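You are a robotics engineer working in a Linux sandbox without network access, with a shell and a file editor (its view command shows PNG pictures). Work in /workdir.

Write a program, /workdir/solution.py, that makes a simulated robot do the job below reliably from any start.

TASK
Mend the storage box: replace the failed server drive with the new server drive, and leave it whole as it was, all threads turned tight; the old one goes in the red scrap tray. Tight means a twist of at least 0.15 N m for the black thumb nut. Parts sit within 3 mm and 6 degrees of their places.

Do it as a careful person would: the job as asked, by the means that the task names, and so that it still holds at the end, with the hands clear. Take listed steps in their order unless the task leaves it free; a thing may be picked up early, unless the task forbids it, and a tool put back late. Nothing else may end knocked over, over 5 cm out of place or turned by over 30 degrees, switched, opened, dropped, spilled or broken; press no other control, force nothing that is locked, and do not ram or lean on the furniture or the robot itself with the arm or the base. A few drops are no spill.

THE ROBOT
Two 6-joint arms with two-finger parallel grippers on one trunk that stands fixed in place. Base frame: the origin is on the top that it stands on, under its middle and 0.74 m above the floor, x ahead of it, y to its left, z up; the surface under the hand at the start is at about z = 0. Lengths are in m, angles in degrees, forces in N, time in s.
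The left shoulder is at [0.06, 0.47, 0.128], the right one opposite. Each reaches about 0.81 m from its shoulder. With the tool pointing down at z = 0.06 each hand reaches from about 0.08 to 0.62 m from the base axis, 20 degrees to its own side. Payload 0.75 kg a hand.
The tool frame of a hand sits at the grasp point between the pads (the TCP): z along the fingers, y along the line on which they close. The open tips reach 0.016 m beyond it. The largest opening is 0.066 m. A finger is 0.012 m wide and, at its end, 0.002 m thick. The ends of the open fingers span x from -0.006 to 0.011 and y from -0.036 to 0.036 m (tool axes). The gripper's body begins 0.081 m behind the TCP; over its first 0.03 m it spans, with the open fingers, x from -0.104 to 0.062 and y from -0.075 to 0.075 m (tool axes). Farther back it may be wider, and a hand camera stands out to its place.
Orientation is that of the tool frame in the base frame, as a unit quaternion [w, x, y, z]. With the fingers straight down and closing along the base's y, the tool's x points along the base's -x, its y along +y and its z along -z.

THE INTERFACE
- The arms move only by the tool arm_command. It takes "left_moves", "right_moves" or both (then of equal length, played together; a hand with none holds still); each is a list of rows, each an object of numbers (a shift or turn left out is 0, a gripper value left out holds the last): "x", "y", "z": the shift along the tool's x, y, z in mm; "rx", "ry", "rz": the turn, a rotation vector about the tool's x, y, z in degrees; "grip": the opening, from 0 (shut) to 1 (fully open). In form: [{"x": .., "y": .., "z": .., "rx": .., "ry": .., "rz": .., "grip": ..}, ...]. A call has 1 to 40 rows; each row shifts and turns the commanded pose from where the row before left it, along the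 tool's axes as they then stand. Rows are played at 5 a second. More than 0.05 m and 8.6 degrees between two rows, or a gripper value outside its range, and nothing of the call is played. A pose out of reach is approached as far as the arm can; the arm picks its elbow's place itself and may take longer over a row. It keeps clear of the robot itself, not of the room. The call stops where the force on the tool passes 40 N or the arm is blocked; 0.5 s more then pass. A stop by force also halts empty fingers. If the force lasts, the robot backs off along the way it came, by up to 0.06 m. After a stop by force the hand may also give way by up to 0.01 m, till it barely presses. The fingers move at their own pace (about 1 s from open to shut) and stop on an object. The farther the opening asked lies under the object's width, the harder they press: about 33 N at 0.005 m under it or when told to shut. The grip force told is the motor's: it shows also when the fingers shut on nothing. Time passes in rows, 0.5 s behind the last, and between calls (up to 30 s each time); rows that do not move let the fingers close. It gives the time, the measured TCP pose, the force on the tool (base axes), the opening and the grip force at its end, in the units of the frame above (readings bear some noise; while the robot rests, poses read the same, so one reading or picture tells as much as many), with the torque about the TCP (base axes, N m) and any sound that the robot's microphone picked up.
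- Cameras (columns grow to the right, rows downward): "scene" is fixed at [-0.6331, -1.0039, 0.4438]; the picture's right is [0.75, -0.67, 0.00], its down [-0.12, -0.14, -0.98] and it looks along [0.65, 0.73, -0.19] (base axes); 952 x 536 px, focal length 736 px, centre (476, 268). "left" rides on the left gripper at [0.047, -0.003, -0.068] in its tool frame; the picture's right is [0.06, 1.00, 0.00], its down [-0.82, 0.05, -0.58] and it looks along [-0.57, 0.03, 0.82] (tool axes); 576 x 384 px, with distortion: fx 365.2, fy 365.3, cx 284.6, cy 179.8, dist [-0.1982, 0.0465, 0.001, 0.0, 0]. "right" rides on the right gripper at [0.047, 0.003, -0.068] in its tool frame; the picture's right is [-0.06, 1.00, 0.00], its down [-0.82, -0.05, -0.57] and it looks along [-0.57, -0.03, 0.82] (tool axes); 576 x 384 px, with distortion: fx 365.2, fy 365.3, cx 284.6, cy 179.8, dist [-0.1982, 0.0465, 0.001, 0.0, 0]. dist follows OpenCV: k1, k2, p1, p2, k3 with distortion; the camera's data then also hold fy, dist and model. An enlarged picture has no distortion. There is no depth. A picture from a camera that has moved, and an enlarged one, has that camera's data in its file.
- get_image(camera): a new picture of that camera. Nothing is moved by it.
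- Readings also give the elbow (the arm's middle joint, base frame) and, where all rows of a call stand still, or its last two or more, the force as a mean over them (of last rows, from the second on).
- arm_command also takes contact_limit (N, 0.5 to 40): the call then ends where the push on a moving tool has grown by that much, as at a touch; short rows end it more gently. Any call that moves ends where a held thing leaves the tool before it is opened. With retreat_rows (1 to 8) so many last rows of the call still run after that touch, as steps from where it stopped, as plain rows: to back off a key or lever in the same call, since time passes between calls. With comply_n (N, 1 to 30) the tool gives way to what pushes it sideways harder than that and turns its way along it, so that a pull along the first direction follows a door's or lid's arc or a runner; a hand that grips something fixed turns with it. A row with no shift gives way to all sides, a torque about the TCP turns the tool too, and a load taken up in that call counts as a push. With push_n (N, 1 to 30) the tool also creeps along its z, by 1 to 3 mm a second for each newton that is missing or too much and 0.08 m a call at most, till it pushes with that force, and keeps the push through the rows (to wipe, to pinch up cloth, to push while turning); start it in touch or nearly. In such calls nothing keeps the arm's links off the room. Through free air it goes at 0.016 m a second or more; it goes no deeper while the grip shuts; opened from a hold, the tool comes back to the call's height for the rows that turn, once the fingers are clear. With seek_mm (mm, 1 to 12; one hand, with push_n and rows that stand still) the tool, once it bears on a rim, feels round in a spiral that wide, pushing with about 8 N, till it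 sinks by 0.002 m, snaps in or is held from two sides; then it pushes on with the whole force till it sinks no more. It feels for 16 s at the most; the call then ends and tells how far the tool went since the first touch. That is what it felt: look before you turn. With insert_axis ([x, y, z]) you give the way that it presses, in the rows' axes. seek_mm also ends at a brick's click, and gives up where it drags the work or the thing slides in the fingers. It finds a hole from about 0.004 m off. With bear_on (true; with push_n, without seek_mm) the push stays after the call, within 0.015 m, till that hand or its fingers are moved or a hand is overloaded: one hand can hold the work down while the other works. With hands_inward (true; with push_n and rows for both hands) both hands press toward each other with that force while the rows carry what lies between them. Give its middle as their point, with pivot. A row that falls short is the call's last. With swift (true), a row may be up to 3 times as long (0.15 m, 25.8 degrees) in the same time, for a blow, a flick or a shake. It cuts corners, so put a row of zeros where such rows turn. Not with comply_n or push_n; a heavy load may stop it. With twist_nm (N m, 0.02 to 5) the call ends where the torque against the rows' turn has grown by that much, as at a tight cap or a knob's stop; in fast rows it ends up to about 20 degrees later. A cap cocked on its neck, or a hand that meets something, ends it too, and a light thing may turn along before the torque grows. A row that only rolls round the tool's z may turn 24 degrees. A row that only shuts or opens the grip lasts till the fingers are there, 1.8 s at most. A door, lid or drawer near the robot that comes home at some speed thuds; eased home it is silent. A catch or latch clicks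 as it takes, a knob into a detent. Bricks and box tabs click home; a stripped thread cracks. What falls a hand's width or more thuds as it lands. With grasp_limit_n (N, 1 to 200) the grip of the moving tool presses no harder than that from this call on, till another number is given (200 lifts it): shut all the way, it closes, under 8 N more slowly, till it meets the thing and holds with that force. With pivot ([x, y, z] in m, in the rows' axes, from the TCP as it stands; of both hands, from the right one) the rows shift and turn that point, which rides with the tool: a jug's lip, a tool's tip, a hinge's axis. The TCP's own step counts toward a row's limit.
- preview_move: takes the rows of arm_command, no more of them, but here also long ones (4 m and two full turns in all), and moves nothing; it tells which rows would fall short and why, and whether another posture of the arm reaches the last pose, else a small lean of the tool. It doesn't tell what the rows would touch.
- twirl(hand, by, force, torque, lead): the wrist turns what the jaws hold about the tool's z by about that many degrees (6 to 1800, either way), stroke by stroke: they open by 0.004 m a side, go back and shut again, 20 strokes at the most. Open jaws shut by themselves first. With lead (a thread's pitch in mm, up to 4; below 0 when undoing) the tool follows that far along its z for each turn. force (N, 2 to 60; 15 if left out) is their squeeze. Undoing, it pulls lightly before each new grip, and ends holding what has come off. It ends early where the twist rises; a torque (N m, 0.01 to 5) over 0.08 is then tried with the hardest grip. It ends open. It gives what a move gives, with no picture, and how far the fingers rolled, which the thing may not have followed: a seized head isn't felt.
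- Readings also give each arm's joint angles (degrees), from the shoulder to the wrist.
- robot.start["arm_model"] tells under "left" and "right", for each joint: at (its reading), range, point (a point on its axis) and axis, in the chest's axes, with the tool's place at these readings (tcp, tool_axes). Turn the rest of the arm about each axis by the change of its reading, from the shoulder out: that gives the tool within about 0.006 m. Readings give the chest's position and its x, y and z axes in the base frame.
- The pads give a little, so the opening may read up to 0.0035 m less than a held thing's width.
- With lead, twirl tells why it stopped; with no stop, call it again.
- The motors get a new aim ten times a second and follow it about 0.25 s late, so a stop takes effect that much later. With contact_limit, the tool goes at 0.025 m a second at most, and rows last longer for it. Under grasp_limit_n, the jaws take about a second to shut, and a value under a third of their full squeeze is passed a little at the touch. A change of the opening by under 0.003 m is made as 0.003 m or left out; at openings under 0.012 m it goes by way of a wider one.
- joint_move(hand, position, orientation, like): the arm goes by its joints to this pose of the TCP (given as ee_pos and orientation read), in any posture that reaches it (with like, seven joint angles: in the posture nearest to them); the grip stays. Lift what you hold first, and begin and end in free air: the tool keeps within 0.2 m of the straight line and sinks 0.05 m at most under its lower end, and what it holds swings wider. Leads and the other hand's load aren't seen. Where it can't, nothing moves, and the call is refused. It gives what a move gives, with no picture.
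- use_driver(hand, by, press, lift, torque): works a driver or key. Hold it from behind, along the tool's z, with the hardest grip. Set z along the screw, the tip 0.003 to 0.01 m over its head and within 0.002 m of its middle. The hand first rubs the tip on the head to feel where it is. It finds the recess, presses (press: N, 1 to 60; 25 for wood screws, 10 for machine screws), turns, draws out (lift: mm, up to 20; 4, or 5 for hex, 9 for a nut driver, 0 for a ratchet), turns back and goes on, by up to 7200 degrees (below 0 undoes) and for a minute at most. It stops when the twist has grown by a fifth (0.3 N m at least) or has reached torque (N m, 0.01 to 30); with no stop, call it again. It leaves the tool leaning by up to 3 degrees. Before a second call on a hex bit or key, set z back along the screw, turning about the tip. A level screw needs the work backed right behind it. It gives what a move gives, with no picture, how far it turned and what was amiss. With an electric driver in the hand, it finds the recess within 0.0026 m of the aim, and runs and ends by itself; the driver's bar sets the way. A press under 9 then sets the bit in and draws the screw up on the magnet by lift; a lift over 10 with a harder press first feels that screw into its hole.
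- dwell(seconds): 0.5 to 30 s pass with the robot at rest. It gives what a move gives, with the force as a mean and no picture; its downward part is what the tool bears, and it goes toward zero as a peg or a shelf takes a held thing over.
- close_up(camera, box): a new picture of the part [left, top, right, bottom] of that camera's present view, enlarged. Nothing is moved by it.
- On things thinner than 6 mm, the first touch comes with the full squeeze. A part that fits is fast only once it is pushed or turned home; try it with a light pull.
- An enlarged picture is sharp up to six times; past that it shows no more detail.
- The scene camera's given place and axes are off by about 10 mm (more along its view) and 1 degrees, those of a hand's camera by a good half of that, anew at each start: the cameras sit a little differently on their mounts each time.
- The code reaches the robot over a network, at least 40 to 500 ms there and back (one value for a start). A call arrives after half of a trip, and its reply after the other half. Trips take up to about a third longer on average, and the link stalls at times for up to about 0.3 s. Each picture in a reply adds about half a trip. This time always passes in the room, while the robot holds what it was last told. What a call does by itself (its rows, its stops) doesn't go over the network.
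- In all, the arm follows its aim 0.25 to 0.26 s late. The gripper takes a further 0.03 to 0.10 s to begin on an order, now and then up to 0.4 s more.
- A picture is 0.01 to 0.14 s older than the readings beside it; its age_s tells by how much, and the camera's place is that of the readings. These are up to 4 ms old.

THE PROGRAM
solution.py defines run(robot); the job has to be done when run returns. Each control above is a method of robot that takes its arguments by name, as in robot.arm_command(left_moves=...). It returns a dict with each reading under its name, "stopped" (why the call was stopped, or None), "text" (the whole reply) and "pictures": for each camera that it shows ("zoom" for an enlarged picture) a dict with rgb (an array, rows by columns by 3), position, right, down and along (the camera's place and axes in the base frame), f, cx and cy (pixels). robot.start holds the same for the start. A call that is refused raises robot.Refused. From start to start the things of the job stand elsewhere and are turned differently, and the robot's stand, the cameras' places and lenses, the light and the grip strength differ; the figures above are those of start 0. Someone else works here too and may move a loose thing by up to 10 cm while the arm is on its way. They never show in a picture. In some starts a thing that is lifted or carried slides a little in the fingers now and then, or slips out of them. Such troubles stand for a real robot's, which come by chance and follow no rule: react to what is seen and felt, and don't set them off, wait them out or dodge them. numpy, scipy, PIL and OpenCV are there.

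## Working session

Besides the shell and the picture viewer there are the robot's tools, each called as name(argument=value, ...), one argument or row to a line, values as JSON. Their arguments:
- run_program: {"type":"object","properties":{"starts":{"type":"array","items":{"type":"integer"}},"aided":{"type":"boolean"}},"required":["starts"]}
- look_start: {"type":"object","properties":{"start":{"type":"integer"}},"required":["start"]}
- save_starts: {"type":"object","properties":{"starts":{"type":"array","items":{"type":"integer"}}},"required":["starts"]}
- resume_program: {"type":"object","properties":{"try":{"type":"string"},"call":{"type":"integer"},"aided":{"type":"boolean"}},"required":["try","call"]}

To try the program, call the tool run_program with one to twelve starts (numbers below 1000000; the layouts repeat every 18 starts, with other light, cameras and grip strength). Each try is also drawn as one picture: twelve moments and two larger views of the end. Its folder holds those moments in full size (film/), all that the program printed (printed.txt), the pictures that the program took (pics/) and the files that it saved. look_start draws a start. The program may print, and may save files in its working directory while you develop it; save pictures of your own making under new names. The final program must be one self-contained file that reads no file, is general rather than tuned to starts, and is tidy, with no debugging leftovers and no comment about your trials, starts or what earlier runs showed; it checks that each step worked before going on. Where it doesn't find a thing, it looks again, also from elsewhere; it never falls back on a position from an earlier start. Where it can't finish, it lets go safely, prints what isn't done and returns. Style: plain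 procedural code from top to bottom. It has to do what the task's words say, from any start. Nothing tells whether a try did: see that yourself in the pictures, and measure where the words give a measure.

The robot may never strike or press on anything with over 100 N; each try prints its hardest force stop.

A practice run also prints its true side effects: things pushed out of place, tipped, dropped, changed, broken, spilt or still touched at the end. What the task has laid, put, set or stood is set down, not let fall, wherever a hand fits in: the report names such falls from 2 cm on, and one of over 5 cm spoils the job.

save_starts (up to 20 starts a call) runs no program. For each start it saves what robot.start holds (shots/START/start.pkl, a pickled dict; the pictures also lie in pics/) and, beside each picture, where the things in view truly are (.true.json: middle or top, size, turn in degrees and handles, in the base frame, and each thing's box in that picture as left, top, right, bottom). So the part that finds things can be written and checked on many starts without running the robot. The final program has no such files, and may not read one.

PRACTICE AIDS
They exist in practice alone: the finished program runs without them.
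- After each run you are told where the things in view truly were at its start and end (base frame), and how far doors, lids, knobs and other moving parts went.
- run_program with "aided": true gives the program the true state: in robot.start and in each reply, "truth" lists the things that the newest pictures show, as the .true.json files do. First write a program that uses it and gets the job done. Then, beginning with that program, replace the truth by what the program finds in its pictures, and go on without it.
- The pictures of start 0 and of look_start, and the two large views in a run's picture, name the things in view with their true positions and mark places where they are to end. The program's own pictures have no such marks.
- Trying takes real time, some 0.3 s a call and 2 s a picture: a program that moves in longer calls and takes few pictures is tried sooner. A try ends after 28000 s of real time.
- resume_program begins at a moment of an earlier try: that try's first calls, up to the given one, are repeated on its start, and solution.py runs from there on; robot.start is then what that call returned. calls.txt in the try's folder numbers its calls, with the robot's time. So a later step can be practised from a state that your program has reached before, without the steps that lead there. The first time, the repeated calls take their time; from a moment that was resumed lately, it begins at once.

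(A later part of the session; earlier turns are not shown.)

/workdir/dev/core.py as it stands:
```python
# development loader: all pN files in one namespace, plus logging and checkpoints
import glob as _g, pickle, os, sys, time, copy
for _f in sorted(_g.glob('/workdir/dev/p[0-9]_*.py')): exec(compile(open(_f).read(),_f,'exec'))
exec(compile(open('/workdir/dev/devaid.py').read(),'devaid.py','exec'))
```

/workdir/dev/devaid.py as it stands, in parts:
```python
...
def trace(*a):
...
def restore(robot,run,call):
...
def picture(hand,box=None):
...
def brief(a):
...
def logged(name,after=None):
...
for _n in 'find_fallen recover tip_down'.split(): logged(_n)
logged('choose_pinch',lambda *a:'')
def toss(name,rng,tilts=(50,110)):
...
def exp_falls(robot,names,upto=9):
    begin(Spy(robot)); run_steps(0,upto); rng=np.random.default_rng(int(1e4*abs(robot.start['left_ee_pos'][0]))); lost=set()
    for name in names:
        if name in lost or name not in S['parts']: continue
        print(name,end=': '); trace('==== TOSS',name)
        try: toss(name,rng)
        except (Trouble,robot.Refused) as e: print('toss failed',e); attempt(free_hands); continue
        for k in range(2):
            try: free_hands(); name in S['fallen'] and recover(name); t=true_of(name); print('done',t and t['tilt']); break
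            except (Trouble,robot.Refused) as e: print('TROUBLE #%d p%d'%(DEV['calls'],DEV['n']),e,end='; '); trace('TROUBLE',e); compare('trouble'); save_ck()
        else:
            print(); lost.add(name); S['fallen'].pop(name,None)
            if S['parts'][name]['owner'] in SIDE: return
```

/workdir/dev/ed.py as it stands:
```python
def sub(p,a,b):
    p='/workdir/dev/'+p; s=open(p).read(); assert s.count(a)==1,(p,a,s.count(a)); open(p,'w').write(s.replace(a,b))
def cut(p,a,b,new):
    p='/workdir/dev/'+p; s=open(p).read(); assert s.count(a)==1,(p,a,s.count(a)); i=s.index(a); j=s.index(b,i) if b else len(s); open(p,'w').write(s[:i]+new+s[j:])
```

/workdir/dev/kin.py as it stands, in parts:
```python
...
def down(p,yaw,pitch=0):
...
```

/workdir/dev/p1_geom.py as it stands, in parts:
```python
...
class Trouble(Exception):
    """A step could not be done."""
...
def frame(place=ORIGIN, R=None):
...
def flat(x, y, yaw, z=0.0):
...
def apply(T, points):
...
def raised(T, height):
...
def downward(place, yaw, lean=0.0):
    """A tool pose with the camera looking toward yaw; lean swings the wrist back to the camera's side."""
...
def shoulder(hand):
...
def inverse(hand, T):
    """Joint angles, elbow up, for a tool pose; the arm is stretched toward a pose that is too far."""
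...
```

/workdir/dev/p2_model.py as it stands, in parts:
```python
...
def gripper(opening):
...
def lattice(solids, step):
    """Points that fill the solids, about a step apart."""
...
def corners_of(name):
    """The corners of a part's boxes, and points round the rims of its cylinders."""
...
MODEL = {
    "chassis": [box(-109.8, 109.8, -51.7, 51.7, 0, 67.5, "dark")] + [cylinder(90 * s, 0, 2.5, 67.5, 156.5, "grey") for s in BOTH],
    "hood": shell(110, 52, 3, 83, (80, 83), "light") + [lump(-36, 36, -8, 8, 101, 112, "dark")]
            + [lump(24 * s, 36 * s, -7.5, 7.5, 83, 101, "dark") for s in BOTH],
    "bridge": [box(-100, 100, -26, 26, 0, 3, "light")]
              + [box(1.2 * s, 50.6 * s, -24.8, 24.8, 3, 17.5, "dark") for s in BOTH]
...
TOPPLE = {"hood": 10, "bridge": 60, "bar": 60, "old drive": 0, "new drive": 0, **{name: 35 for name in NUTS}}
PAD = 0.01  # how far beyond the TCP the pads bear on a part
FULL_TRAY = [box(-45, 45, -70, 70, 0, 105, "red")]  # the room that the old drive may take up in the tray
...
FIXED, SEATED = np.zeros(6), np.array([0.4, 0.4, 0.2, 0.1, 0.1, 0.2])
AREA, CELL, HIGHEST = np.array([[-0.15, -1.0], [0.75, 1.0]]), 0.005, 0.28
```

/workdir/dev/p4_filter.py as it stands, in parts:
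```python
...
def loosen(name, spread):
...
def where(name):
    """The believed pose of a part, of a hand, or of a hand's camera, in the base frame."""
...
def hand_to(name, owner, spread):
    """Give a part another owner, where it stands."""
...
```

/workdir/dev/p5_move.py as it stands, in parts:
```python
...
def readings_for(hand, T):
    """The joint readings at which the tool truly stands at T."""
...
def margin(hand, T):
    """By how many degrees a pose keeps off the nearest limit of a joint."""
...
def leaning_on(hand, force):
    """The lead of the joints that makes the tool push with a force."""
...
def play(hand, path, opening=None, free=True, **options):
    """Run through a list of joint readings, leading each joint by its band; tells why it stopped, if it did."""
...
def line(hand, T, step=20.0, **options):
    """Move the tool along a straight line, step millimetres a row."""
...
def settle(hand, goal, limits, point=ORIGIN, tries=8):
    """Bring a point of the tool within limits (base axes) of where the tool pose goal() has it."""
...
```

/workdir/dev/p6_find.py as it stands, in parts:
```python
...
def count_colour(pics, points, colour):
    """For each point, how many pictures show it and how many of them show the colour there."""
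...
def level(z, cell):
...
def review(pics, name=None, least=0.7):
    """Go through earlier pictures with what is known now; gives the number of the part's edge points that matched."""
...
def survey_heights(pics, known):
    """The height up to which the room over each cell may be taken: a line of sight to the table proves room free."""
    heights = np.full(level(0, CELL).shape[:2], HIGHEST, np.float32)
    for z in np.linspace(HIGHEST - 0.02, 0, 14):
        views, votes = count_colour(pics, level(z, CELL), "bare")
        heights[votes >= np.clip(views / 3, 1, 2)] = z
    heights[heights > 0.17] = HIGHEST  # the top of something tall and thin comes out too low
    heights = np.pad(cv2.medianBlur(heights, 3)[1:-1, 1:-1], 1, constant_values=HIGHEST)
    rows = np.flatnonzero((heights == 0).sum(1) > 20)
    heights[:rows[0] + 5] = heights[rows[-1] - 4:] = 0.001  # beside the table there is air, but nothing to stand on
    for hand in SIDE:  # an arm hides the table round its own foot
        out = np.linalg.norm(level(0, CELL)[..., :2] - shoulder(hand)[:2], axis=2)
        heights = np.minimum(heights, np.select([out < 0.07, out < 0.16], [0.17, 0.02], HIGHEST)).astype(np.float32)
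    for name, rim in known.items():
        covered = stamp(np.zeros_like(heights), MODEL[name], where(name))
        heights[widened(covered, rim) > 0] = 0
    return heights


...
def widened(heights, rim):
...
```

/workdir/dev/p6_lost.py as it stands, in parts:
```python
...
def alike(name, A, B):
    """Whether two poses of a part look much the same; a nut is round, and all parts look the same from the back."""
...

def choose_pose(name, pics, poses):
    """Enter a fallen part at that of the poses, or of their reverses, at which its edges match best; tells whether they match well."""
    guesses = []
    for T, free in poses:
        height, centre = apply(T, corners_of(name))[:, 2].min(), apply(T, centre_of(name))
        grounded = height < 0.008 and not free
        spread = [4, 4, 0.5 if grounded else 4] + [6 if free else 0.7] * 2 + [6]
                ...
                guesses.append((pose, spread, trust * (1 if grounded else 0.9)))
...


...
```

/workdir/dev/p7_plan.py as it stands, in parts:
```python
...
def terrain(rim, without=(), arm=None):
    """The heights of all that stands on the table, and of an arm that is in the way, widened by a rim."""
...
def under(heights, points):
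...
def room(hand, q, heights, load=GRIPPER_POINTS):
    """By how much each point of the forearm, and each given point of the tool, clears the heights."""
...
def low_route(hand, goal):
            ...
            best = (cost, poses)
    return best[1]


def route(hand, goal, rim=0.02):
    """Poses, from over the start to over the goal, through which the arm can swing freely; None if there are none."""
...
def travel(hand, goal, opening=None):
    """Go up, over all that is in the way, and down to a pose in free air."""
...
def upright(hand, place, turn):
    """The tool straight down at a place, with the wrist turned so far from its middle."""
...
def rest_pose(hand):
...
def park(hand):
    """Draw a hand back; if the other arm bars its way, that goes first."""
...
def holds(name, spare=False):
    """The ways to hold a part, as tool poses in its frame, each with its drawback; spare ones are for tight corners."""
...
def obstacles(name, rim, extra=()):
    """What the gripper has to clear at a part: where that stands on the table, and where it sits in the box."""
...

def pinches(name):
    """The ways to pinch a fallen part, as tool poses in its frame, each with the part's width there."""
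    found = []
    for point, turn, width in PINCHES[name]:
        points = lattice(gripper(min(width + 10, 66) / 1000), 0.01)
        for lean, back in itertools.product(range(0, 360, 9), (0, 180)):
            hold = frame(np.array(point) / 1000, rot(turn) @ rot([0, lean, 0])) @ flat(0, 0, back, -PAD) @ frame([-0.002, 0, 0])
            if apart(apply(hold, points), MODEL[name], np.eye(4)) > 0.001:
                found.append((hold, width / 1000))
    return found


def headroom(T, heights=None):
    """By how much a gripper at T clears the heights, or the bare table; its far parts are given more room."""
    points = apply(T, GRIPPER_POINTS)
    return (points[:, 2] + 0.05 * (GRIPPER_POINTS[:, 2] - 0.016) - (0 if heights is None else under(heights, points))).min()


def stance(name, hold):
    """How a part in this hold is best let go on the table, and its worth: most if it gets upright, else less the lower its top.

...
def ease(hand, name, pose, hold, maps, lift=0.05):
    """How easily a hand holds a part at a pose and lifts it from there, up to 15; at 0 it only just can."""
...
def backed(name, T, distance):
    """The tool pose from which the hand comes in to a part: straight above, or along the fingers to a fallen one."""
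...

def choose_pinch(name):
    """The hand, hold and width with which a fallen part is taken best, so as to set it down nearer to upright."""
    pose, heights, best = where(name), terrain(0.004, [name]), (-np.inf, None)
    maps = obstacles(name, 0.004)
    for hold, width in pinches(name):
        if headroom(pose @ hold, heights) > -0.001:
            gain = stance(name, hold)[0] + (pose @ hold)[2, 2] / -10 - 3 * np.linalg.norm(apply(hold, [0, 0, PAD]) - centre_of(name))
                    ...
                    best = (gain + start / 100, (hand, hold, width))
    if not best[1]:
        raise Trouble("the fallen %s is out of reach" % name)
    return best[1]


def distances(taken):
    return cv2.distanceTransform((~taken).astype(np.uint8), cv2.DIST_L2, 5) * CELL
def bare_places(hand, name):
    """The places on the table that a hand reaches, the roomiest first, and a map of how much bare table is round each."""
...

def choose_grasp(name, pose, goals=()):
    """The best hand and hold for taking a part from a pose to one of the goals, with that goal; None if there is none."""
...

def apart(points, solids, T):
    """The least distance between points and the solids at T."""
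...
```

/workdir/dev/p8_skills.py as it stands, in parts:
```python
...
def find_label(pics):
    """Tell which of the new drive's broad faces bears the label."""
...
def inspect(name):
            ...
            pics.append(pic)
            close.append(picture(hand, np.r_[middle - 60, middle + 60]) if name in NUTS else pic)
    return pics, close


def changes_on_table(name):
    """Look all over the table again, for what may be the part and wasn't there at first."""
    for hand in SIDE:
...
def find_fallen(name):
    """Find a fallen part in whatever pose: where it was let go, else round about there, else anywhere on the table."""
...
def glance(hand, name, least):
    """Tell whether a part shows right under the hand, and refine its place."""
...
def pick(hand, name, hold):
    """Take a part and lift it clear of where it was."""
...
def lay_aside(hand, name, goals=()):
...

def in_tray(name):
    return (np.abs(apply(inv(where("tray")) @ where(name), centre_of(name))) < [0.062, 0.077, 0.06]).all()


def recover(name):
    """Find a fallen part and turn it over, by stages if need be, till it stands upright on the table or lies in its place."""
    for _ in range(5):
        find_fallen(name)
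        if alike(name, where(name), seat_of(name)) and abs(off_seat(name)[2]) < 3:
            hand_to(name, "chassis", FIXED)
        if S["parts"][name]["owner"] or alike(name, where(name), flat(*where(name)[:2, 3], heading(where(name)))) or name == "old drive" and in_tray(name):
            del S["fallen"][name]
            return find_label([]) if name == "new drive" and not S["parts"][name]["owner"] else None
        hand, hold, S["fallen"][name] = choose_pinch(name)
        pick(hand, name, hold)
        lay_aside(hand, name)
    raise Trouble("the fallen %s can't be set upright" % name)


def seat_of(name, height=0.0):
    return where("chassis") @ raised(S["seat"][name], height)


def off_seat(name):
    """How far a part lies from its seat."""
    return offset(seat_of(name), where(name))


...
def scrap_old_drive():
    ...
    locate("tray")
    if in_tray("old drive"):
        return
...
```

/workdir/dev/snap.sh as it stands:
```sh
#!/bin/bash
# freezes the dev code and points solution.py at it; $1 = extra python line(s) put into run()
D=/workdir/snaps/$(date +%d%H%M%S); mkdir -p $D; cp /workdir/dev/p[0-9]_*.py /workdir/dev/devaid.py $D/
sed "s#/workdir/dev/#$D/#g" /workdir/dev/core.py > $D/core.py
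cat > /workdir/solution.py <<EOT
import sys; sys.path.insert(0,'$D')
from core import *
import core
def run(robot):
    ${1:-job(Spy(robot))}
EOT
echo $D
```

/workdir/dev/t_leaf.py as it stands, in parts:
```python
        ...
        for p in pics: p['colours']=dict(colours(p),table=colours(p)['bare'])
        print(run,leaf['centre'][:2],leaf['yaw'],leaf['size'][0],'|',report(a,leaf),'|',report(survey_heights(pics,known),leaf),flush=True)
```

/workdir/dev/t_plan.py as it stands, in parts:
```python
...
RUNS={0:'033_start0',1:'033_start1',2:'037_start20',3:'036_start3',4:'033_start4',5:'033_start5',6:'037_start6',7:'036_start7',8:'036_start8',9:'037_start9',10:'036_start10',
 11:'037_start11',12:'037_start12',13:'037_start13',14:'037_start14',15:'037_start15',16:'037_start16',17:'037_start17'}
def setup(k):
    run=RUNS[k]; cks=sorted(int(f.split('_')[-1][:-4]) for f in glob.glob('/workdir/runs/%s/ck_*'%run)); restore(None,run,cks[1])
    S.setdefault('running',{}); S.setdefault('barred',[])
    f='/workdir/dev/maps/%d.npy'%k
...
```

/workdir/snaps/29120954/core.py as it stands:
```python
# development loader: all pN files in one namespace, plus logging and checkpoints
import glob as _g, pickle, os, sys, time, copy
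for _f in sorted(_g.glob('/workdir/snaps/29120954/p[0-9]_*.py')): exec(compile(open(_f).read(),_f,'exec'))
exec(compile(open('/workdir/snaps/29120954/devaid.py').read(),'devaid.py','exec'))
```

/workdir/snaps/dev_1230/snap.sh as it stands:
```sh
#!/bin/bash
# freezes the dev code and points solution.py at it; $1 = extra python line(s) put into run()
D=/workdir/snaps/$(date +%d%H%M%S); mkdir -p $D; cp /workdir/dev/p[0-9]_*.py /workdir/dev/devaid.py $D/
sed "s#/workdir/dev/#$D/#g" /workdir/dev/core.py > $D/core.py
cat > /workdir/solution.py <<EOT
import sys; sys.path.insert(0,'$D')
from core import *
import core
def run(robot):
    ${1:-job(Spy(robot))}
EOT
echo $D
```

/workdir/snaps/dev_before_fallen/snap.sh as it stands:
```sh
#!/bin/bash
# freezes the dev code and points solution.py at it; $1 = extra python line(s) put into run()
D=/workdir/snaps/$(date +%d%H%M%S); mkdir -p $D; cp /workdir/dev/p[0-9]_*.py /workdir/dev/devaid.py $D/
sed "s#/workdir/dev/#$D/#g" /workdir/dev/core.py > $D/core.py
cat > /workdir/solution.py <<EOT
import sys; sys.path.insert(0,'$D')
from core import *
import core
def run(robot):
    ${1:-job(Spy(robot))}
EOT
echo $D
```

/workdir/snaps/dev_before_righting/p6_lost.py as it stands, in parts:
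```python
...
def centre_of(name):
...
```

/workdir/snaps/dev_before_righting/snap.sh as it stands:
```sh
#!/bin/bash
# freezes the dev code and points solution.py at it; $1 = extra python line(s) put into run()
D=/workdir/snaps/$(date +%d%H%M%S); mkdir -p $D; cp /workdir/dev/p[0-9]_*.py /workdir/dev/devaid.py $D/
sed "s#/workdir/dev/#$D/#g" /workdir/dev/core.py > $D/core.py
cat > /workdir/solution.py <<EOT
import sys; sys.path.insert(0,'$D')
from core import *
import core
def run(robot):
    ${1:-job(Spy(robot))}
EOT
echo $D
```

```bash
cd /workdir/dev; export OMP_NUM_THREADS=1 OPENBLAS_NUM_THREADS=1; cat > /tmp/e1.py <<'E'
from ed import *
sub('p6_find.py','''        views, votes = count_colour(pics, level(z, CELL), "bare")
        heights[votes >= np.clip(views / 3, 1, 2)] = z
''','''        (views, sure), (_, likely) = (count_colour(pics, level(z, CELL), colour) for colour in ("bare", "table"))
        heights[(sure >= np.clip(views / 3, 1, 2)) | (likely >= np.maximum(0.6 * views, 3))] = z
''')
cut('p7_plan.py','def choose_grasp(','def apart(','''def spots_for(hand, name, hold, goals, rim, least):
    """Poses with a rim of bare table round them, the roomiest first, at which a hand can set down a part in this hold.

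    With goals, only those from which a hand can take the part on to one of them.
    """
    (places, space), corners, lie = bare_places(hand, name), lattice(MODEL[name], 0.02), stance(name, hold)[1]
    maps, near = obstacles(name, 0.01 + rim / 2, FULL_TRAY), obstacles(name, 0.01)
    onward = [(taker, way) for taker in SIDE for way, _ in holds(name)
              if any(ease(taker, name, goal, way, near) > least for goal in goals)]
    for place, yaw in itertools.product(places[under(space, places) > rim], range(0, 360, 30)):
        pose = flat(*place[:2], yaw) @ lie
        if (under(space, apply(pose, corners)).min() > rim and ease(hand, name, pose, hold, maps, 0.12) > least
                and (not goals or any(ease(taker, name, pose, way, maps, 0.12) > least for taker, way in onward))):
            yield pose


def free_spot(hand, name, goals=()):
    """A pose on the bare table to which a hand can carry the part that it holds."""
    hold, barred = inv(where(name)) @ where(hand), []
    for rim, least in MARGINS:
        for pose in spots_for(hand, name, hold, goals, rim, least):
            if all(np.linalg.norm(gap(pose, tried) / [80, 80, 80, 45, 45, 45]) > 1 for tried in barred):
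                if route(hand, raised(pose, 0.04) @ hold):
                    return pose
                barred.append(pose)
                if len(barred) % 5 == 0:
                    break
    raise Trouble("there is no free spot for the " + name)


def choose_grasp(name, pose, goals=()):
    """The best hand and hold for taking a part from a pose to one of the goals, with that goal; None if there is none.

    Without goals, a hand is the better the more room it has for laying the part down.
    """
    def elbow_room(hand):
        counts = [len(list(itertools.islice(spots_for(hand, name, holds(name)[0][0], (), *margins), 50))) for margins in MARGINS]
        return 2 * np.log(np.array(counts) + 0.1).sum()

    bonus = {hand: 0 if goals else elbow_room(hand) for hand in SIDE}
    for rim, spare in ((0.015, False), (0.01, False), (0.01, True), (0.005, False), (0.005, True)):
        maps, best = obstacles(name, rim), (-np.inf, None)
        for hand, (hold, drawback) in itertools.product(SIDE, holds(name, spare and not goals and pose[2, 3] < 0.012)):
            start = ease(hand, name, pose, hold, maps)
            for goal in (goals or [pose]) if start > 1 and (hand, name, S["parts"][name]["owner"]) not in S["barred"] else ():
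                least = min(start, ease(hand, name, goal, hold, maps))
                worth = least - drawback - np.linalg.norm(pose[:3, 3] - shoulder(hand)) + bonus[hand]
                if least > 1 and worth > best[0]:
                    best = (worth, (hand, hold, goal))
        if best[1]:
            return best[1]
    return None


''')
sub('p2_model.py','''PAD = 0.01 ''','''MARGINS = ((0.05, 10), (0.035, 6), (0.02, 2))  # the bare rim and the ease asked of a spot on the table, from ample to scant
PAD = 0.01 ''')
sub('p7_plan.py','''    if not best[1]:
        raise Trouble("the fallen %s is out of reach" % name)
    return best[1]
''','''    return best[1]
''')
sub('p7_plan.py','''so as to set it down nearer to upright."""''','''so as to set it down nearer to upright; or None."""''')
cut('p8_skills.py','def recover(name):','def seat_of(','''def recover(name):
    """Find a fallen part and move it, by stages if need be, till it stands upright on the bare table or lies in its place."""
    for _ in range(5):
        find_fallen(name)
        pose = where(name)
        stands = pose[2, 2] > 0.98
        roomy = under(distances(terrain(0, [name]) > 0), apply(pose, corners_of(name))).min() > 0.015
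        if alike(name, pose, seat_of(name)) and abs(off_seat(name)[2]) < 3:
            return hand_to(name, "chassis", FIXED)
        if stands and roomy or name == "old drive" and in_tray(name):
            return
        choice = choose_pinch(name)
        if not choice and stands:
            return
        if not choice:
            raise Trouble("the fallen %s is out of reach" % name)
        hand, hold, S["fallen"][name] = choice
        pick(hand, name, hold)
        lay_aside(hand, name)
    raise Trouble("the fallen %s can't be set upright" % name)


''')
sub('p9_job.py','''                    recover(name)
''','''                    recover(name)
                    del S["fallen"][name]
                    if name == "new drive" and not S["parts"][name]["owner"]:
                        find_label([])
''')
sub('devaid.py','''name in S['fallen'] and recover(name); t=''','''name in S['fallen'] and (recover(name),S['fallen'].pop(name)); t=''')
E
PYTHONPATH=/workdir/dev python3 /tmp/e1.py; sed -n 60,90p t_plan.py; sed -i "s/^        for p in pics: p\['colours'\].*$//; s/,'|',report(survey_heights(pics,known),leaf),flush/,flush/" t_leaf.py; python3 t_leaf.py 053 042 043_start64 045_start82 052_start82 044_start73
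```

```text
    except Trouble as e: log.append('FAIL '+str(e))
    return '%2d b%d %s %3.0fs %s %s'%(k,bay,hands,time.time()-t,' '.join('%.2f'%v for v in rb.values()),' | '.join(log)),im,list(rb.values())
ROB='-n' not in sys.argv
if __name__=='__main__':
    os.makedirs('/workdir/dev/maps',exist_ok=True)
    ks=[int(a) for a in sys.argv[1:] if a[0]!='-'] or range(18)
    jobs=[(k,b) for k in ks for b in (range(4) if '-b' in sys.argv else [k%4])]
    with Pool(os.cpu_count()) as P: R=P.map(walk,jobs,1)
    for r in R: print(r[0])
    rb=[r[2] for r in R if len(r[2])==5]
    if rb: print('robust',np.round(np.mean(rb,0)*100),len(rb))
    ims=[r[1] for r in R if r[1] is not None][:18]; ims+=[ims[0]*0]*(-len(ims)%6)
    cv2.imwrite('/workdir/pics/a.png',cv2.resize(np.vstack([np.hstack(ims[i:i+6]) for i in range(0,len(ims),6)]),None,fx=.7,fy=.7,interpolation=cv2.INTER_AREA))
042_start54 [0.457, -0.28] -93.0 0.42 |   31   3 free 379
042_start55 [0.51, -0.297] -104.0 0.42 |   11   0 free 412
043_start64 [0.316, -0.486] -84.0 0.42 |   13   0 free 336
044_start73 [0.51, -0.297] -104.0 0.42 |   30   1 free 407
045_start82 [0.316, -0.486] -84.0 0.42 |   31   2 free 378
052_start82 [0.316, -0.486] -84.0 0.42 |   30   1 free 377
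053_start17 [0.453, -0.325] -99.0 0.42 |   12   0 free 368
053_start54 [0.457, -0.28] -93.0 0.42 |   31   3 free 382
053_start57 [0.461, -0.166] -75.0 0.42 |   39   3 free 365
053_start64 [0.316, -0.486] -84.0 0.42 |   13   0 free 336
053_start66 [0.509, -0.315] -98.0 0.42 |   48   3 free 356
053_start67 [0.589, -0.172] -86.0 0.42 |  -15   0 free 410
053_start68 [0.548, -0.227] -106.0 0.42 |   -8   0 free 403
053_start8 [0.612, -0.269] -81.0 0.42 |  -15   0 free 360
053_start82 [0.316, -0.486] -84.0 0.42 |   31   2 free 377
053_start84 [0.509, -0.315] -98.0 0.42 |   48   3 free 380
```

```bash
cd /workdir/dev; export OMP_NUM_THREADS=1 OPENBLAS_NUM_THREADS=1; rm -f maps/*; python3 - <<'E'
s=open('t_plan.py').read()
s=s.replace("def setup(k):","RUNS.update({int(d.split('start')[1]):d.split('/')[-1] for a in ('042','043','044','045','053') for d in sorted(glob.glob('/workdir/runs/%s_*'%a)) if int(d.split('start')[1])>20})\ndef setup(k):")
s=s.replace("S.setdefault('running',{});","S.setdefault('running',{}); S.setdefault('fallen',{});")
s=s.replace("or range(18)","or list(RUNS)")
open('t_plan.py','w').write(s)
E
time python3 t_plan.py -n 2>&1 | tail -50 | cut -c1-160
```

```text
 0 b0 lrlll llllllr   4s  relay new drive(310 0 0 y90 t0)
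 1 b1 lrllr lrrlllr   4s  
 2 b2 rrrrr rrrrrrr   4s  
 3 b3 lllll lllllll   3s  
 4 b0 lrrrr lrrrrlr   3s  
 5 b1 lrlll lrllllr   3s  
 6 b2 lrlll lrllllr   3s  
 7 b3 lrllr lrrlllr   3s  
 8 b0 lrrrr lrrrrlr   3s  
 9 b1 lrrrr lrrrrlr   3s  
10 b2 lrlll lrllllr   8s  
11 b3 rrrrr rrrrrrr   3s  
12 b0 lrllr lrrlllr   4s  
13 b1 lrrrl lrlrrlr   3s  
14 b2 lrlrr rrrrllr   3s  
15 b3 lrllr lrrlllr   3s  
16 b0 rrrrr rrrrrrr   3s  
17 b1 lrlll lrllllr   3s  
54 b2 lrlll lrllllr   4s  
55 b3 lrlrl lrlrllr   4s  relay old drive(350 -80 0 y30 t0)
57 b1 lllll lllllll   3s  
58 b2 lrrrr lrrrrlr   3s  
59 b3 lrlll rrllllr   3s  
60 b0 lrlll lrllllr   3s  
61 b1 lrllr lrrlllr   3s  
62 b2 lrrrr lrrrrlr   5s  relay old drive(370 -60 0 y30 t0)
63 b3 lrrrr rrrrrlr   3s  
64 b0 lrrll lrllrlr   9s  
65 b1 rrrrr rrrrrrr   3s  
66 b2 lrlrl lrlrllr   4s  relay old drive(350 -80 0 y30 t0)
67 b3 lrrrl lrlrrlr   3s  
68 b0 lrlrr lrrrllr   4s  
72 b0 lrlll llllllr   5s  relay new drive(310 -60 0 y0 t0)
73 b1 lrlll lrllllr   4s  
76 b0 lrrrr lrrrrlr   3s  
78 b2 lrlll lrllllr   4s  
79 b3 lrllr lrrlllr   3s  
80 b0 lrrrr lrrrrlr   3s  
81 b1 lrrrr lrrrrlr   3s  
82 b2 lrlll lrllllr   8s  
83 b3 rrrrr rrrrrrr   3s  
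84 b0 lrllr lrrlllr   4s  
85 b1 lrrrl lrlrrlr   3s  
86 b2 lrlrr rrrrllr   4s  
real	3m39.663s
user	6m35.326s
sys	0m25.519s
```

```bash
cd /workdir/dev; export OMP_NUM_THREADS=1 OPENBLAS_NUM_THREADS=1; python3 t_plan.py 10 64 82 0 3 57 12 17 2>&1 | tail -10 | cut -c1-160; ./snap.sh
```

```text
10 b2 lrlll lrllllr   8s 1.00 1.00 1.00 1.00 1.00 
64 b0 lrrll lrllrlr   8s 1.00 1.00 1.00 1.00 1.00 
82 b2 lrlll lrllllr   9s 1.00 1.00 1.00 1.00 1.00 
 0 b0 lrlll llllllr   4s 1.00 1.00 1.00 1.00 1.00 relay new drive(310 0 0 y90 t0)
 3 b3 lllll lllllll   3s 1.00 1.00 1.00 1.00 1.00 
57 b1 lllll lllllll   2s 0.96 1.00 1.00 1.00 1.00 
12 b0 lrllr lrrlllr   4s 0.88 0.88 1.00 1.00 1.00 
17 b1 lrlll lrllllr   3s 1.00 1.00 1.00 1.00 1.00 
robust [ 98.  98. 100. 100. 100.] 8
/workdir/snaps/29130528
```

run_program(
  starts=[57,64,90,91,92,93,94,95,96,97],
  aided=true,
)

```text
start 57: the program ran to its end; ended at 1202 s after 576 calls; force stops 0; side effects: none; picture: runs/054_start57/film.png
truly, at the start (base frame, m): storage box chassis middle [0.113, 0.199, 0.079], turned -82.0 degrees; storage box hood middle [0.113, 0.199, 0.125], turned -82.0 degrees; new server drive middle [0.258, -0.045, 0.054], turned -90.0 degrees; black thumb nut middle [0.1, 0.288, 0.158], turned -82.0 degrees; black thumb nut middle [0.125, 0.11, 0.158], turned -82.0 degrees; scrap tray top [0.33, 0.337, 0.004], turned -89.0 degrees; red scrap tray middle [0.33, 0.337, 0.018], turned -89.0 degrees; leaflet middle [0.461, -0.166, 0.133], turned -75.0 degrees
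truly, at the end (base frame, m): storage box chassis middle [0.113, 0.199, 0.079], turned -82.0 degrees; storage box hood middle [0.112, 0.198, 0.125], turned -82.0 degrees; black thumb nut middle [0.268, 0.287, 0.012], turned 110.0 degrees; black thumb nut middle [0.366, 0.556, 0.008], turned 79.0 degrees; failed server drive middle [0.329, 0.336, 0.054], turned -89.0 degrees; scrap tray top [0.33, 0.337, 0.004], turned -89.0 degrees; red scrap tray middle [0.33, 0.337, 0.018], turned -89.0 degrees; leaflet middle [0.461, -0.166, 0.133], turned -75.0 degrees
step 2 #151 Trouble: the left nut has slipped out of the fingers
[p48 ok t0/0 e8] step 11 #429 Trouble: the bar isn't where it was
step 14 #548 Trouble: the left nut is out of reach
step 14 #552 Trouble: the left nut is out of reach
step 14 #558 Trouble: the left nut is out of reach
step 14 #562 Trouble: the left nut is out of reach
step 14 #568 Trouble: the left nut is out of reach
step 14 #574 Trouble: the left nut is out of reach
Not done: tightening the left nut, tightening the right nut, drawing back the hands

start 64: the program ran to its end; ended at 1724 s after 769 calls; force stops 0; side effects: none; picture: runs/054_start64/film.png
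truly, at the start (base frame, m): storage box chassis middle [0.186, -0.027, 0.079], turned -88.0 degrees; storage box hood middle [0.186, -0.027, 0.125], turned -88.0 degrees; new server drive middle [0.108, -0.295, 0.054], turned -90.0 degrees; black thumb nut middle [0.182, 0.063, 0.158], turned -88.0 degrees; black thumb nut middle [0.19, -0.117, 0.158], turned -88.0 degrees; scrap tray top [0.143, 0.195, 0.004], turned -90.0 degrees; red scrap tray middle [0.143, 0.195, 0.018], turned -90.0 degrees; leaflet middle [0.316, -0.486, 0.133], turned -84.0 degrees
truly, at the end (base frame, m): storage box chassis middle [0.185, -0.027, 0.079], turned -88.0 degrees; storage box hood middle [0.185, -0.028, 0.125], turned -88.0 degrees; black thumb nut middle [0.182, 0.063, 0.158], turned -46.0 degrees; black thumb nut middle [0.189, -0.117, 0.158], turned 167.0 degrees; failed server drive middle [0.144, 0.193, 0.054], turned 90.0 degrees; scrap tray top [0.143, 0.195, 0.004], turned -90.0 degrees; leaflet middle [0.316, -0.486, 0.133], turned -84.0 degrees; red scrap tray middle [0.143, 0.195, 0.018], turned -90.0 degrees
The box is mended.

start 90: the program ran to its end; ended at 1728 s after 781 calls; force stops 0; side effects: none; picture: runs/054_start90/film.png
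truly, at the start (base frame, m): storage box chassis middle [0.154, 0.017, 0.079], turned -76.0 degrees; storage box hood middle [0.154, 0.017, 0.125], turned -76.0 degrees; new server drive middle [0.158, -0.245, 0.054], turned -90.0 degrees; black thumb nut middle [0.132, 0.105, 0.158], turned -76.0 degrees; black thumb nut middle [0.176, -0.07, 0.158], turned -76.0 degrees; red scrap tray middle [0.193, 0.245, 0.018], turned -90.0 degrees; leaflet middle [0.457, -0.28, 0.133], turned -93.0 degrees
truly, at the end (base frame, m): storage box chassis middle [0.154, 0.018, 0.079], turned -76.0 degrees; storage box hood middle [0.154, 0.018, 0.125], turned -76.0 degrees; black thumb nut middle [0.132, 0.105, 0.158], turned -37.0 degrees; black thumb nut middle [0.177, -0.069, 0.158], turned 179.0 degrees; failed server drive middle [0.192, 0.243, 0.054], turned -90.0 degrees; scrap tray top [0.193, 0.245, 0.004], turned -90.0 degrees; leaflet middle [0.457, -0.28, 0.133], turned -93.0 degrees; red scrap tray middle [0.193, 0.245, 0.018], turned -90.0 degrees
The box is mended.

start 91: the program ran to its end; ended at 1567 s after 823 calls; force stops 0; side effects: none; picture: runs/054_start91/film.png
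truly, at the start (base frame, m): storage box chassis middle [0.199, -0.046, 0.079], turned -81.0 degrees; storage box hood middle [0.199, -0.046, 0.125], turned -81.0 degrees; new server drive middle [0.158, -0.245, 0.054], turned -90.0 degrees; black thumb nut middle [0.185, 0.043, 0.158], turned -81.0 degrees; black thumb nut middle [0.212, -0.135, 0.158], turned -81.0 degrees; leaflet middle [0.51, -0.297, 0.133], turned -104.0 degrees; red scrap tray middle [0.193, 0.245, 0.018], turned -90.0 degrees
truly, at the end (base frame, m): storage box chassis middle [0.199, -0.046, 0.079], turned -81.0 degrees; storage box hood middle [0.198, -0.046, 0.125], turned -81.0 degrees; black thumb nut middle [0.185, 0.043, 0.158], turned -97.0 degrees; black thumb nut middle [0.213, -0.135, 0.158], turned -175.0 degrees; failed server drive middle [0.193, 0.244, 0.054], turned -90.0 degrees; leaflet middle [0.51, -0.297, 0.133], turned -104.0 degrees; red scrap tray middle [0.193, 0.245, 0.018], turned -90.0 degrees
step 14 #579 Trouble: the left nut sits askew in the fingers
The box is mended.

start 92: the program ran to its end; ended at 1534 s after 798 calls; force stops 0; side effects: none; picture: runs/054_start92/film.png
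truly, at the start (base frame, m): storage box chassis middle [0.211, -0.114, 0.079], turned -58.0 degrees; storage box hood middle [0.211, -0.114, 0.125], turned -58.0 degrees; new server drive middle [0.208, -0.345, 0.054], turned -90.0 degrees; black thumb nut middle [0.163, -0.038, 0.158], turned -58.0 degrees; black thumb nut middle [0.259, -0.19, 0.158], turned -58.0 degrees; scrap tray top [0.243, 0.145, 0.004], turned -90.0 degrees; leaflet middle [0.574, -0.297, 0.133], turned -111.0 degrees
truly, at the end (base frame, m): storage box chassis middle [0.208, -0.116, 0.079], turned -57.0 degrees; storage box hood middle [0.208, -0.117, 0.125], turned -57.0 degrees; black thumb nut middle [0.159, -0.041, 0.158], turned -22.0 degrees; black thumb nut middle [0.257, -0.191, 0.158], turned -148.0 degrees; failed server drive middle [0.208, 0.125, 0.054], turned 0.0 degrees; leaflet middle [0.574, -0.297, 0.133], turned -111.0 degrees; red scrap tray middle [0.243, 0.145, 0.018], turned -90.0 degrees
The box is mended.

start 93: the program ran to its end; ended at 1587 s after 738 calls; force stops 0; side effects: none; picture: runs/054_start93/film.png
truly, at the start (base frame, m): storage box chassis middle [0.113, 0.199, 0.079], turned -82.0 degrees; storage box hood middle [0.113, 0.199, 0.125], turned -82.0 degrees; new server drive middle [0.258, -0.045, 0.054], turned -90.0 degrees; black thumb nut middle [0.1, 0.288, 0.158], turned -82.0 degrees; black thumb nut middle [0.125, 0.11, 0.158], turned -82.0 degrees; scrap tray top [0.33, 0.337, 0.004], turned -89.0 degrees; red scrap tray middle [0.33, 0.337, 0.018], turned -89.0 degrees; leaflet middle [0.461, -0.166, 0.133], turned -75.0 degrees
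truly, at the end (base frame, m): storage box chassis middle [0.112, 0.199, 0.079], turned -83.0 degrees; storage box hood middle [0.111, 0.2, 0.125], turned -83.0 degrees; black thumb nut middle [0.1, 0.289, 0.158], turned -43.0 degrees; black thumb nut middle [0.123, 0.11, 0.158], turned -169.0 degrees; failed server drive middle [0.33, 0.336, 0.054], turned -89.0 degrees; scrap tray top [0.33, 0.337, 0.004], turned -89.0 degrees; red scrap tray middle [0.33, 0.337, 0.018], turned -89.0 degrees; leaflet middle [0.461, -0.166, 0.133], turned -75.0 degrees
The box is mended.

start 94: the program ran to its end; ended at 1452 s after 752 calls; force stops 0; side effects: none; picture: runs/054_start94/film.png
truly, at the start (base frame, m): storage box chassis middle [0.222, -0.031, 0.079], turned -152.0 degrees; storage box hood middle [0.222, -0.031, 0.125], turned -152.0 degrees; new server drive middle [0.158, -0.245, 0.054], turned -90.0 degrees; black thumb nut middle [0.301, 0.01, 0.158], turned -152.0 degrees; black thumb nut middle [0.142, -0.073, 0.158], turned -152.0 degrees; scrap tray top [0.193, 0.245, 0.004], turned -90.0 degrees; red scrap tray middle [0.193, 0.245, 0.018], turned -90.0 degrees; leaflet middle [0.562, -0.26, 0.133], turned -77.0 degrees
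truly, at the end (base frame, m): storage box chassis middle [0.221, -0.03, 0.079], turned -151.0 degrees; storage box hood middle [0.221, -0.03, 0.125], turned -152.0 degrees; black thumb nut middle [0.3, 0.013, 0.158], turned -112.0 degrees; black thumb nut middle [0.142, -0.073, 0.158], turned 103.0 degrees; failed server drive middle [0.191, 0.245, 0.054], turned -90.0 degrees; scrap tray top [0.193, 0.245, 0.004], turned -90.0 degrees; red scrap tray middle [0.193, 0.245, 0.018], turned -90.0 degrees; leaflet middle [0.562, -0.26, 0.133], turned -77.0 degrees
The box is mended.

start 95: the program ran to its end; ended at 1527 s after 782 calls; force stops 0; side effects: none; picture: runs/054_start95/film.png
truly, at the start (base frame, m): storage box chassis middle [0.161, -0.027, 0.079], turned -82.0 degrees; storage box hood middle [0.161, -0.027, 0.125], turned -82.0 degrees; new server drive middle [0.258, -0.195, 0.054], turned -90.0 degrees; black thumb nut middle [0.148, 0.062, 0.158], turned -82.0 degrees; black thumb nut middle [0.174, -0.116, 0.158], turned -82.0 degrees; scrap tray top [0.36, 0.135, 0.004], turned -180.0 degrees; red scrap tray middle [0.36, 0.135, 0.018], turned -180.0 degrees; leaflet middle [0.494, -0.255, 0.133], turned -76.0 degrees
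truly, at the end (base frame, m): storage box chassis middle [0.161, -0.026, 0.079], turned -82.0 degrees; storage box hood middle [0.161, -0.026, 0.125], turned -82.0 degrees; black thumb nut middle [0.148, 0.063, 0.158], turned -49.0 degrees; black thumb nut middle [0.175, -0.115, 0.159], turned -144.0 degrees; failed server drive middle [0.379, 0.099, 0.054], turned 136.0 degrees; scrap tray top [0.36, 0.135, 0.004], turned -180.0 degrees; leaflet middle [0.494, -0.255, 0.133], turned -76.0 degrees
The box is mended.

start 96: the program ran to its end; ended at 1860 s after 908 calls; force stops 0; side effects: none; picture: runs/054_start96/film.png
truly, at the start (base frame, m): storage box chassis middle [0.146, -0.011, 0.079], turned -74.0 degrees; storage box hood middle [0.146, -0.011, 0.125], turned -74.0 degrees; new server drive middle [0.108, -0.245, 0.054], turned -90.0 degrees; black thumb nut middle [0.121, 0.075, 0.158], turned -74.0 degrees; black thumb nut middle [0.171, -0.098, 0.158], turned -74.0 degrees; leaflet middle [0.396, -0.327, 0.133], turned -98.0 degrees; red scrap tray middle [0.143, 0.245, 0.018], turned -90.0 degrees
truly, at the end (base frame, m): storage box chassis middle [0.146, -0.011, 0.079], turned -74.0 degrees; storage box hood middle [0.145, -0.012, 0.125], turned -74.0 degrees; black thumb nut middle [0.121, 0.075, 0.158], turned -29.0 degrees; black thumb nut middle [0.171, -0.098, 0.159], turned -132.0 degrees; failed server drive middle [0.141, 0.243, 0.054], turned -90.0 degrees; scrap tray top [0.143, 0.245, 0.004], turned -90.0 degrees; leaflet middle [0.396, -0.327, 0.133], turned -98.0 degrees; red scrap tray middle [0.143, 0.245, 0.018], turned -90.0 degrees
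step 3 #262 Trouble: the right nut has slipped out of the fingers
[p102 ok t1/0 e5] [p115 ok t0/0 e4] The box is mended.

start 97: the program ran to its end; ended at 1582 s after 762 calls; force stops 0; side effects: none; picture: runs/054_start97/film.png
truly, at the start (base frame, m): storage box chassis middle [0.182, 0.002, 0.079], turned -46.0 degrees; storage box hood middle [0.182, 0.002, 0.125], turned -46.0 degrees; new server drive middle [0.258, -0.145, 0.054], turned -90.0 degrees; black thumb nut middle [0.119, 0.067, 0.158], turned -46.0 degrees; black thumb nut middle [0.244, -0.062, 0.158], turned -46.0 degrees; scrap tray top [0.334, 0.23, 0.004], turned -98.0 degrees; red scrap tray middle [0.334, 0.23, 0.018], turned -98.0 degrees; leaflet middle [0.519, -0.181, 0.133], turned -71.0 degrees
truly, at the end (base frame, m): storage box chassis middle [0.182, 0.002, 0.079], turned -46.0 degrees; storage box hood middle [0.182, 0.0, 0.125], turned -46.0 degrees; black thumb nut middle [0.12, 0.067, 0.158], turned -25.0 degrees; black thumb nut middle [0.244, -0.064, 0.159], turned -104.0 degrees; failed server drive middle [0.332, 0.227, 0.054], turned -97.0 degrees; red scrap tray middle [0.334, 0.23, 0.018], turned -98.0 degrees; leaflet middle [0.519, -0.181, 0.133], turned -71.0 degrees
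The box is mended.
```

```bash
cd /workdir/dev; export OMP_NUM_THREADS=1 OPENBLAS_NUM_THREADS=1; cat > /tmp/e1.py <<'E'
from ed import *
cut('p7_plan.py','def pinches(name):','def stance(','''def pinches(name):
    """The ways to pinch a fallen part: tool poses in its frame, each with the part's width there and the open gripper's points."""
    found = []
    for point, turn, width in PINCHES[name]:
        points = lattice(gripper(min(width + 18, 66) / 1000), 0.01)
        for lean, back in itertools.product(range(0, 360, 9), (0, 180)):
            hold = frame(np.array(point) / 1000, rot(turn) @ rot([0, lean, 0])) @ flat(0, 0, back, -PAD) @ frame([-0.002, 0, 0])
            if apart(apply(hold, points), MODEL[name], np.eye(4)) > 0.001:
                found.append((hold, width / 1000, points))
    return found


def headroom(T, heights=None, points=GRIPPER_POINTS):
    """By how much a gripper at T clears the heights, or the bare table; its far parts are given more room."""
    placed = apply(T, points)
    return (placed[:, 2] + 0.05 * (points[:, 2] - 0.016) - (0 if heights is None else under(heights, placed))).min()


''')
sub('p7_plan.py','''    for hold, width in pinches(name):
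        if headroom(pose @ hold, heights) > -0.001:''','''    for hold, width, points in pinches(name):
        if headroom(pose @ hold, heights, points) > -0.001:''')
sub('p7_plan.py','''def distances(taken):''','''def choose_drag(name):
    """The hand, the pose of its shut fingertips on a part that lies tight, and the way along which to draw it out; or None."""
    corners, heights = apply(where(name), corners_of(name)), terrain(0, [name])
    top, space = np.r_[corners.mean(0)[:2], corners[:, 2].max()], distances(heights > corners[:, 2].min() + 0.004)
    ways = [length * rot([0, 0, turn])[0] for length in (0.03, 0.06) for turn in range(0, 360, 15)]
    way = max(ways, key=lambda way: sum(under(space, top + np.outer(np.linspace(0.1, 1, 10), way))))
    shut, heights, best = lattice(gripper(0), 0.01), widened(heights, 0.004), (1, None)
    for hand, yaw, lean, turn in itertools.product(SIDE, range(0, 360, 20), (0, 15, 30, 45), (0, 90, 180)):
        T = downward(top, yaw, lean) @ flat(0, 0, turn) @ frame([-0.003, 0, -0.016])
        poses = (T, frame(way) @ T, T @ frame([0, 0, -0.04]))
        worth = min(min(margin(hand, pose) for pose in poses), 20) - lean / 5
        if worth > best[0] and all(room(hand, inverse(hand, pose), heights, shut).min() > 0.002 for pose in poses):
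            best = (worth, (hand, T, way))
    return best[1]


def distances(taken):''')
sub('p8_skills.py','''def recover(name):''','''def drag(hand, name, T, way):
    """Press on a part with the shut fingertips, at the tool pose T, and draw it along a way."""
    park(OTHER[hand])
    hold = inv(where(name)) @ T
    travel(hand, backed(name, T, 0.04), 0)
    glance(hand, name, 0.5)
    line(hand, backed(name, where(name) @ hold, 0.006), 8)
    settle(hand, lambda: raised(where(name) @ hold, 0.005), [1, 1, 2, 2, 2, 2], tries=5)
    path = [frame(share * way) @ where(name) @ hold for share in np.r_[0, 0, np.linspace(0, 1, 20)]]
    play(hand, [readings_for(hand, pose) + leaning_on(hand, [0, 0, -5]) for pose in path], free=False)
    trace('dragged', gap(where(hand), path[-1]), S["reply"][hand + "_contact_force"])
    line(hand, backed(name, path[-1], 0.04), 8, free=False)
    put(name, frame(way) @ where(name), FIXED)


def recover(name):''')
cut('p8_skills.py','''        choice = choose_pinch(name)
        if not choice and stands:''','''    raise Trouble("the fallen %s can't be set upright"''','''        pinch = choose_pinch(name)
        push = not pinch and not roomy and choose_drag(name)
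        if pinch:
            hand, hold, S["fallen"][name] = pinch
            pick(hand, name, hold)
            lay_aside(hand, name)
        elif push:
            drag(push[0], name, *push[1:])
        elif stands:
            return
        else:
            raise Trouble("the fallen %s is out of reach" % name)
''')
sub('p8_skills.py','''    for _ in range(5):
        find_fallen(name)''','''    for _ in range(6):
        find_fallen(name)''')
sub('devaid.py',"logged('choose_pinch',lambda *a:'')","logged('choose_pinch',lambda *a:''); logged('choose_drag',lambda *a:'')")
E
PYTHONPATH=/workdir/dev python3 /tmp/e1.py; cat > x1.py <<'E'
from core import *
import time,glob
ck=sorted(int(f.split('_')[-1][:-4]) for f in glob.glob('/workdir/runs/054_start57/ck_*')); print(ck[:5])
restore(None,'054_start57',ck[3]); name='left nut'; S['fallen'][name]=0.022; print(brief(where(name)))
for h in SIDE: S[h]['q']=readings_for(h,rest_pose(h))
t=time.time(); print(choose_pinch(name), time.time()-t); t=time.time(); c=choose_drag(name); print(c and (c[0],brief(c[1]),c[2]*1000),time.time()-t)
put(name,frame(c[2])@where(name),FIXED); c=choose_pinch(name); print(c and (c[0],brief(where(name)@c[1]),c[2]))
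E
python3 x1.py
```

```text
[13, 77, 152, 170, 257]
(273 292 1 y-49 t0)
None 0.53238844871521
None 0.1416928768157959Traceback (most recent call last):
  File "/workdir/dev/x1.py", line 7, in <module>
    put(name,frame(c[2])@where(name),FIXED); c=choose_pinch(name); print(c and (c[0],brief(where(name)@c[1]),c[2]))
                   ~^^^
TypeError: 'NoneType' object is not subscriptable
```

```bash
cd /workdir/dev; export OMP_NUM_THREADS=1 OPENBLAS_NUM_THREADS=1; cat > /tmp/e1.py <<'E'
from ed import *
cut('p7_plan.py','def choose_pinch(name):','def distances(taken):','''def reaching(name, poses, points):
    """The hand that best reaches these tool poses at a fallen part, and how easily, up to 15; at 0 the gripper's points don't fit."""
    placed, heights = np.vstack([apply(T, points) for T in poses]), terrain(0.01, [name])
    if headroom(poses[0], S["heights"], points) < -0.001 or any(apart(placed, MODEL[n], where(n)) < 0.002 for n in S["parts"] if n != name):
        return 0, None
    return max((min(min(margin(hand, T), 1000 * room(hand, inverse(hand, T), heights, points[:0]).min(), 15) for T in poses), hand)
               for hand in SIDE)


def choose_pinch(name):
    """The hand, hold and width with which a fallen part is taken best, so as to set it down nearer to upright; or None."""
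    best = (-np.inf, None)
    for hold, width, points in pinches(name):
        T = where(name) @ hold
        reach, hand = reaching(name, (T, backed(name, T, 0.04), raised(T, 0.04)), points) if headroom(T) > -0.01 else (0, None)
        if reach > 1:
            worth = stance(name, hold)[0] - T[2, 2] / 10 - 3 * np.linalg.norm(apply(hold, [0, 0, PAD]) - centre_of(name)) + reach / 100
            best = max(best, (worth, (hand, hold, width)), key=lambda found: found[0])
    return best[1]


def choose_drag(name):
    """The hand, the pose of its shut fingertips on a part that lies tight, and the way along which to draw it out; or None."""
    corners = apply(where(name), corners_of(name))
    top, space = np.r_[corners.mean(0)[:2], corners[:, 2].max()], distances(terrain(0, [name]) > corners[:, 2].min() + 0.004)
    ways = [length * rot([0, 0, turn])[0] for length in (0.03, 0.06) for turn in range(0, 360, 15)]
    way = max(ways, key=lambda way: under(space, top + np.outer(np.linspace(0.1, 1, 10), way)).sum())
    shut, best = lattice(gripper(0), 0.01), (1, None)
    for lean, yaw, turn in itertools.product((0, 15, 30, 45), range(0, 360, 30), (0, 90, 180)):
        T = downward(top, yaw, lean) @ flat(0, 0, turn) @ frame([-0.003, 0, -0.016])
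        reach, hand = reaching(name, (T, frame(way) @ T, backed(name, T, 0.04)), shut)
        best = max(best, (reach - lean / 5, (hand, T, way)), key=lambda found: found[0])
    return best[1]


''')
sub('p8_skills.py','''            close.append(picture(hand, np.r_[middle - 60, middle + 60]) if name in NUTS else pic)
''','''            close.append(picture(hand, np.r_[middle - 60, middle + 60]) if name in NUTS else pic)
    for landmark in ("chassis", "tray"):
        loosen(landmark, [2, 2, 0, 0, 0, 1])
        review(pics, landmark)
    review(pics + close)
''')
sub('p8_skills.py','''def in_tray(name):
    return (np.abs(apply(inv(where("tray")) @ where(name), centre_of(name))) < [0.062, 0.077, 0.06]).all()


''','')
sub('p8_skills.py','name == "old drive" and in_tray(name)','name == "old drive" and in_tray(name, pose)')
sub('p8_skills.py','if in_tray("old drive"):','if in_tray("old drive", where("old drive")):')
sub('p6_lost.py','''def choose_pose(''','''def in_tray(name, pose):
    return (np.abs(apply(inv(where("tray")) @ pose, centre_of(name))) < [0.062, 0.077, 0.06]).all()


def choose_pose(''')
sub('p6_lost.py','''apply(T, corners_of(name))[:, 2].min(), apply''','''apply(T, corners_of(name))[:, 2].min() - 0.004 * in_tray(name, T), apply''')
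E
PYTHONPATH=/workdir/dev python3 /tmp/e1.py; sed -i "s/^for h in SIDE: S\[h\]/put(name,where('tray')@flat(0.049,-0.063,0,0.004),FIXED); print(brief(where(name)),brief(where('tray')))\nfor h in SIDE: S[h]/" x1.py; python3 x1.py
```

```text
[13, 77, 152, 170, 257]
(273 292 1 y-49 t0)
(272 292 3 y-89 t0) (334 342 -1 y-89 t0)
None 2.463867664337158
('left', '(276 295 34 y-90 t15)', array([42.4, 42.4,  0. ])) 1.1464507579803467
('left', '(314 332 22 y91 t0)', 0.022)
```

```bash
cd /workdir/dev; ./snap.sh "begin(Spy(robot)); run_steps(0,3)"
```

```text
/workdir/snaps/29134335
```

run_program(
  starts=[57],
  aided=true,
)

```text
start 57: the program ran to its end; ended at 341 s after 169 calls; force stops 0; side effects: none; picture: runs/055_start57/film.png
truly, at the start (base frame, m): storage box chassis middle [0.113, 0.199, 0.079], turned -82.0 degrees; storage box hood middle [0.113, 0.199, 0.125], turned -82.0 degrees; new server drive middle [0.258, -0.045, 0.054], turned -90.0 degrees; black thumb nut middle [0.1, 0.288, 0.158], turned -82.0 degrees; black thumb nut middle [0.125, 0.11, 0.158], turned -82.0 degrees; scrap tray top [0.33, 0.337, 0.004], turned -89.0 degrees; red scrap tray middle [0.33, 0.337, 0.018], turned -89.0 degrees; leaflet middle [0.461, -0.166, 0.133], turned -75.0 degrees
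truly, at the end (base frame, m): storage box chassis middle [0.113, 0.199, 0.079], turned -82.0 degrees; storage box hood middle [0.112, 0.199, 0.125], turned -82.0 degrees; new server drive middle [0.258, -0.045, 0.054], turned -90.0 degrees; black thumb nut middle [0.365, 0.553, 0.008], turned 21.0 degrees; black thumb nut middle [0.125, 0.11, 0.158], turned -82.0 degrees; scrap tray top [0.33, 0.337, 0.004], turned -89.0 degrees; red scrap tray middle [0.33, 0.337, 0.018], turned -89.0 degrees; leaflet middle [0.461, -0.166, 0.133], turned -75.0 degrees
```

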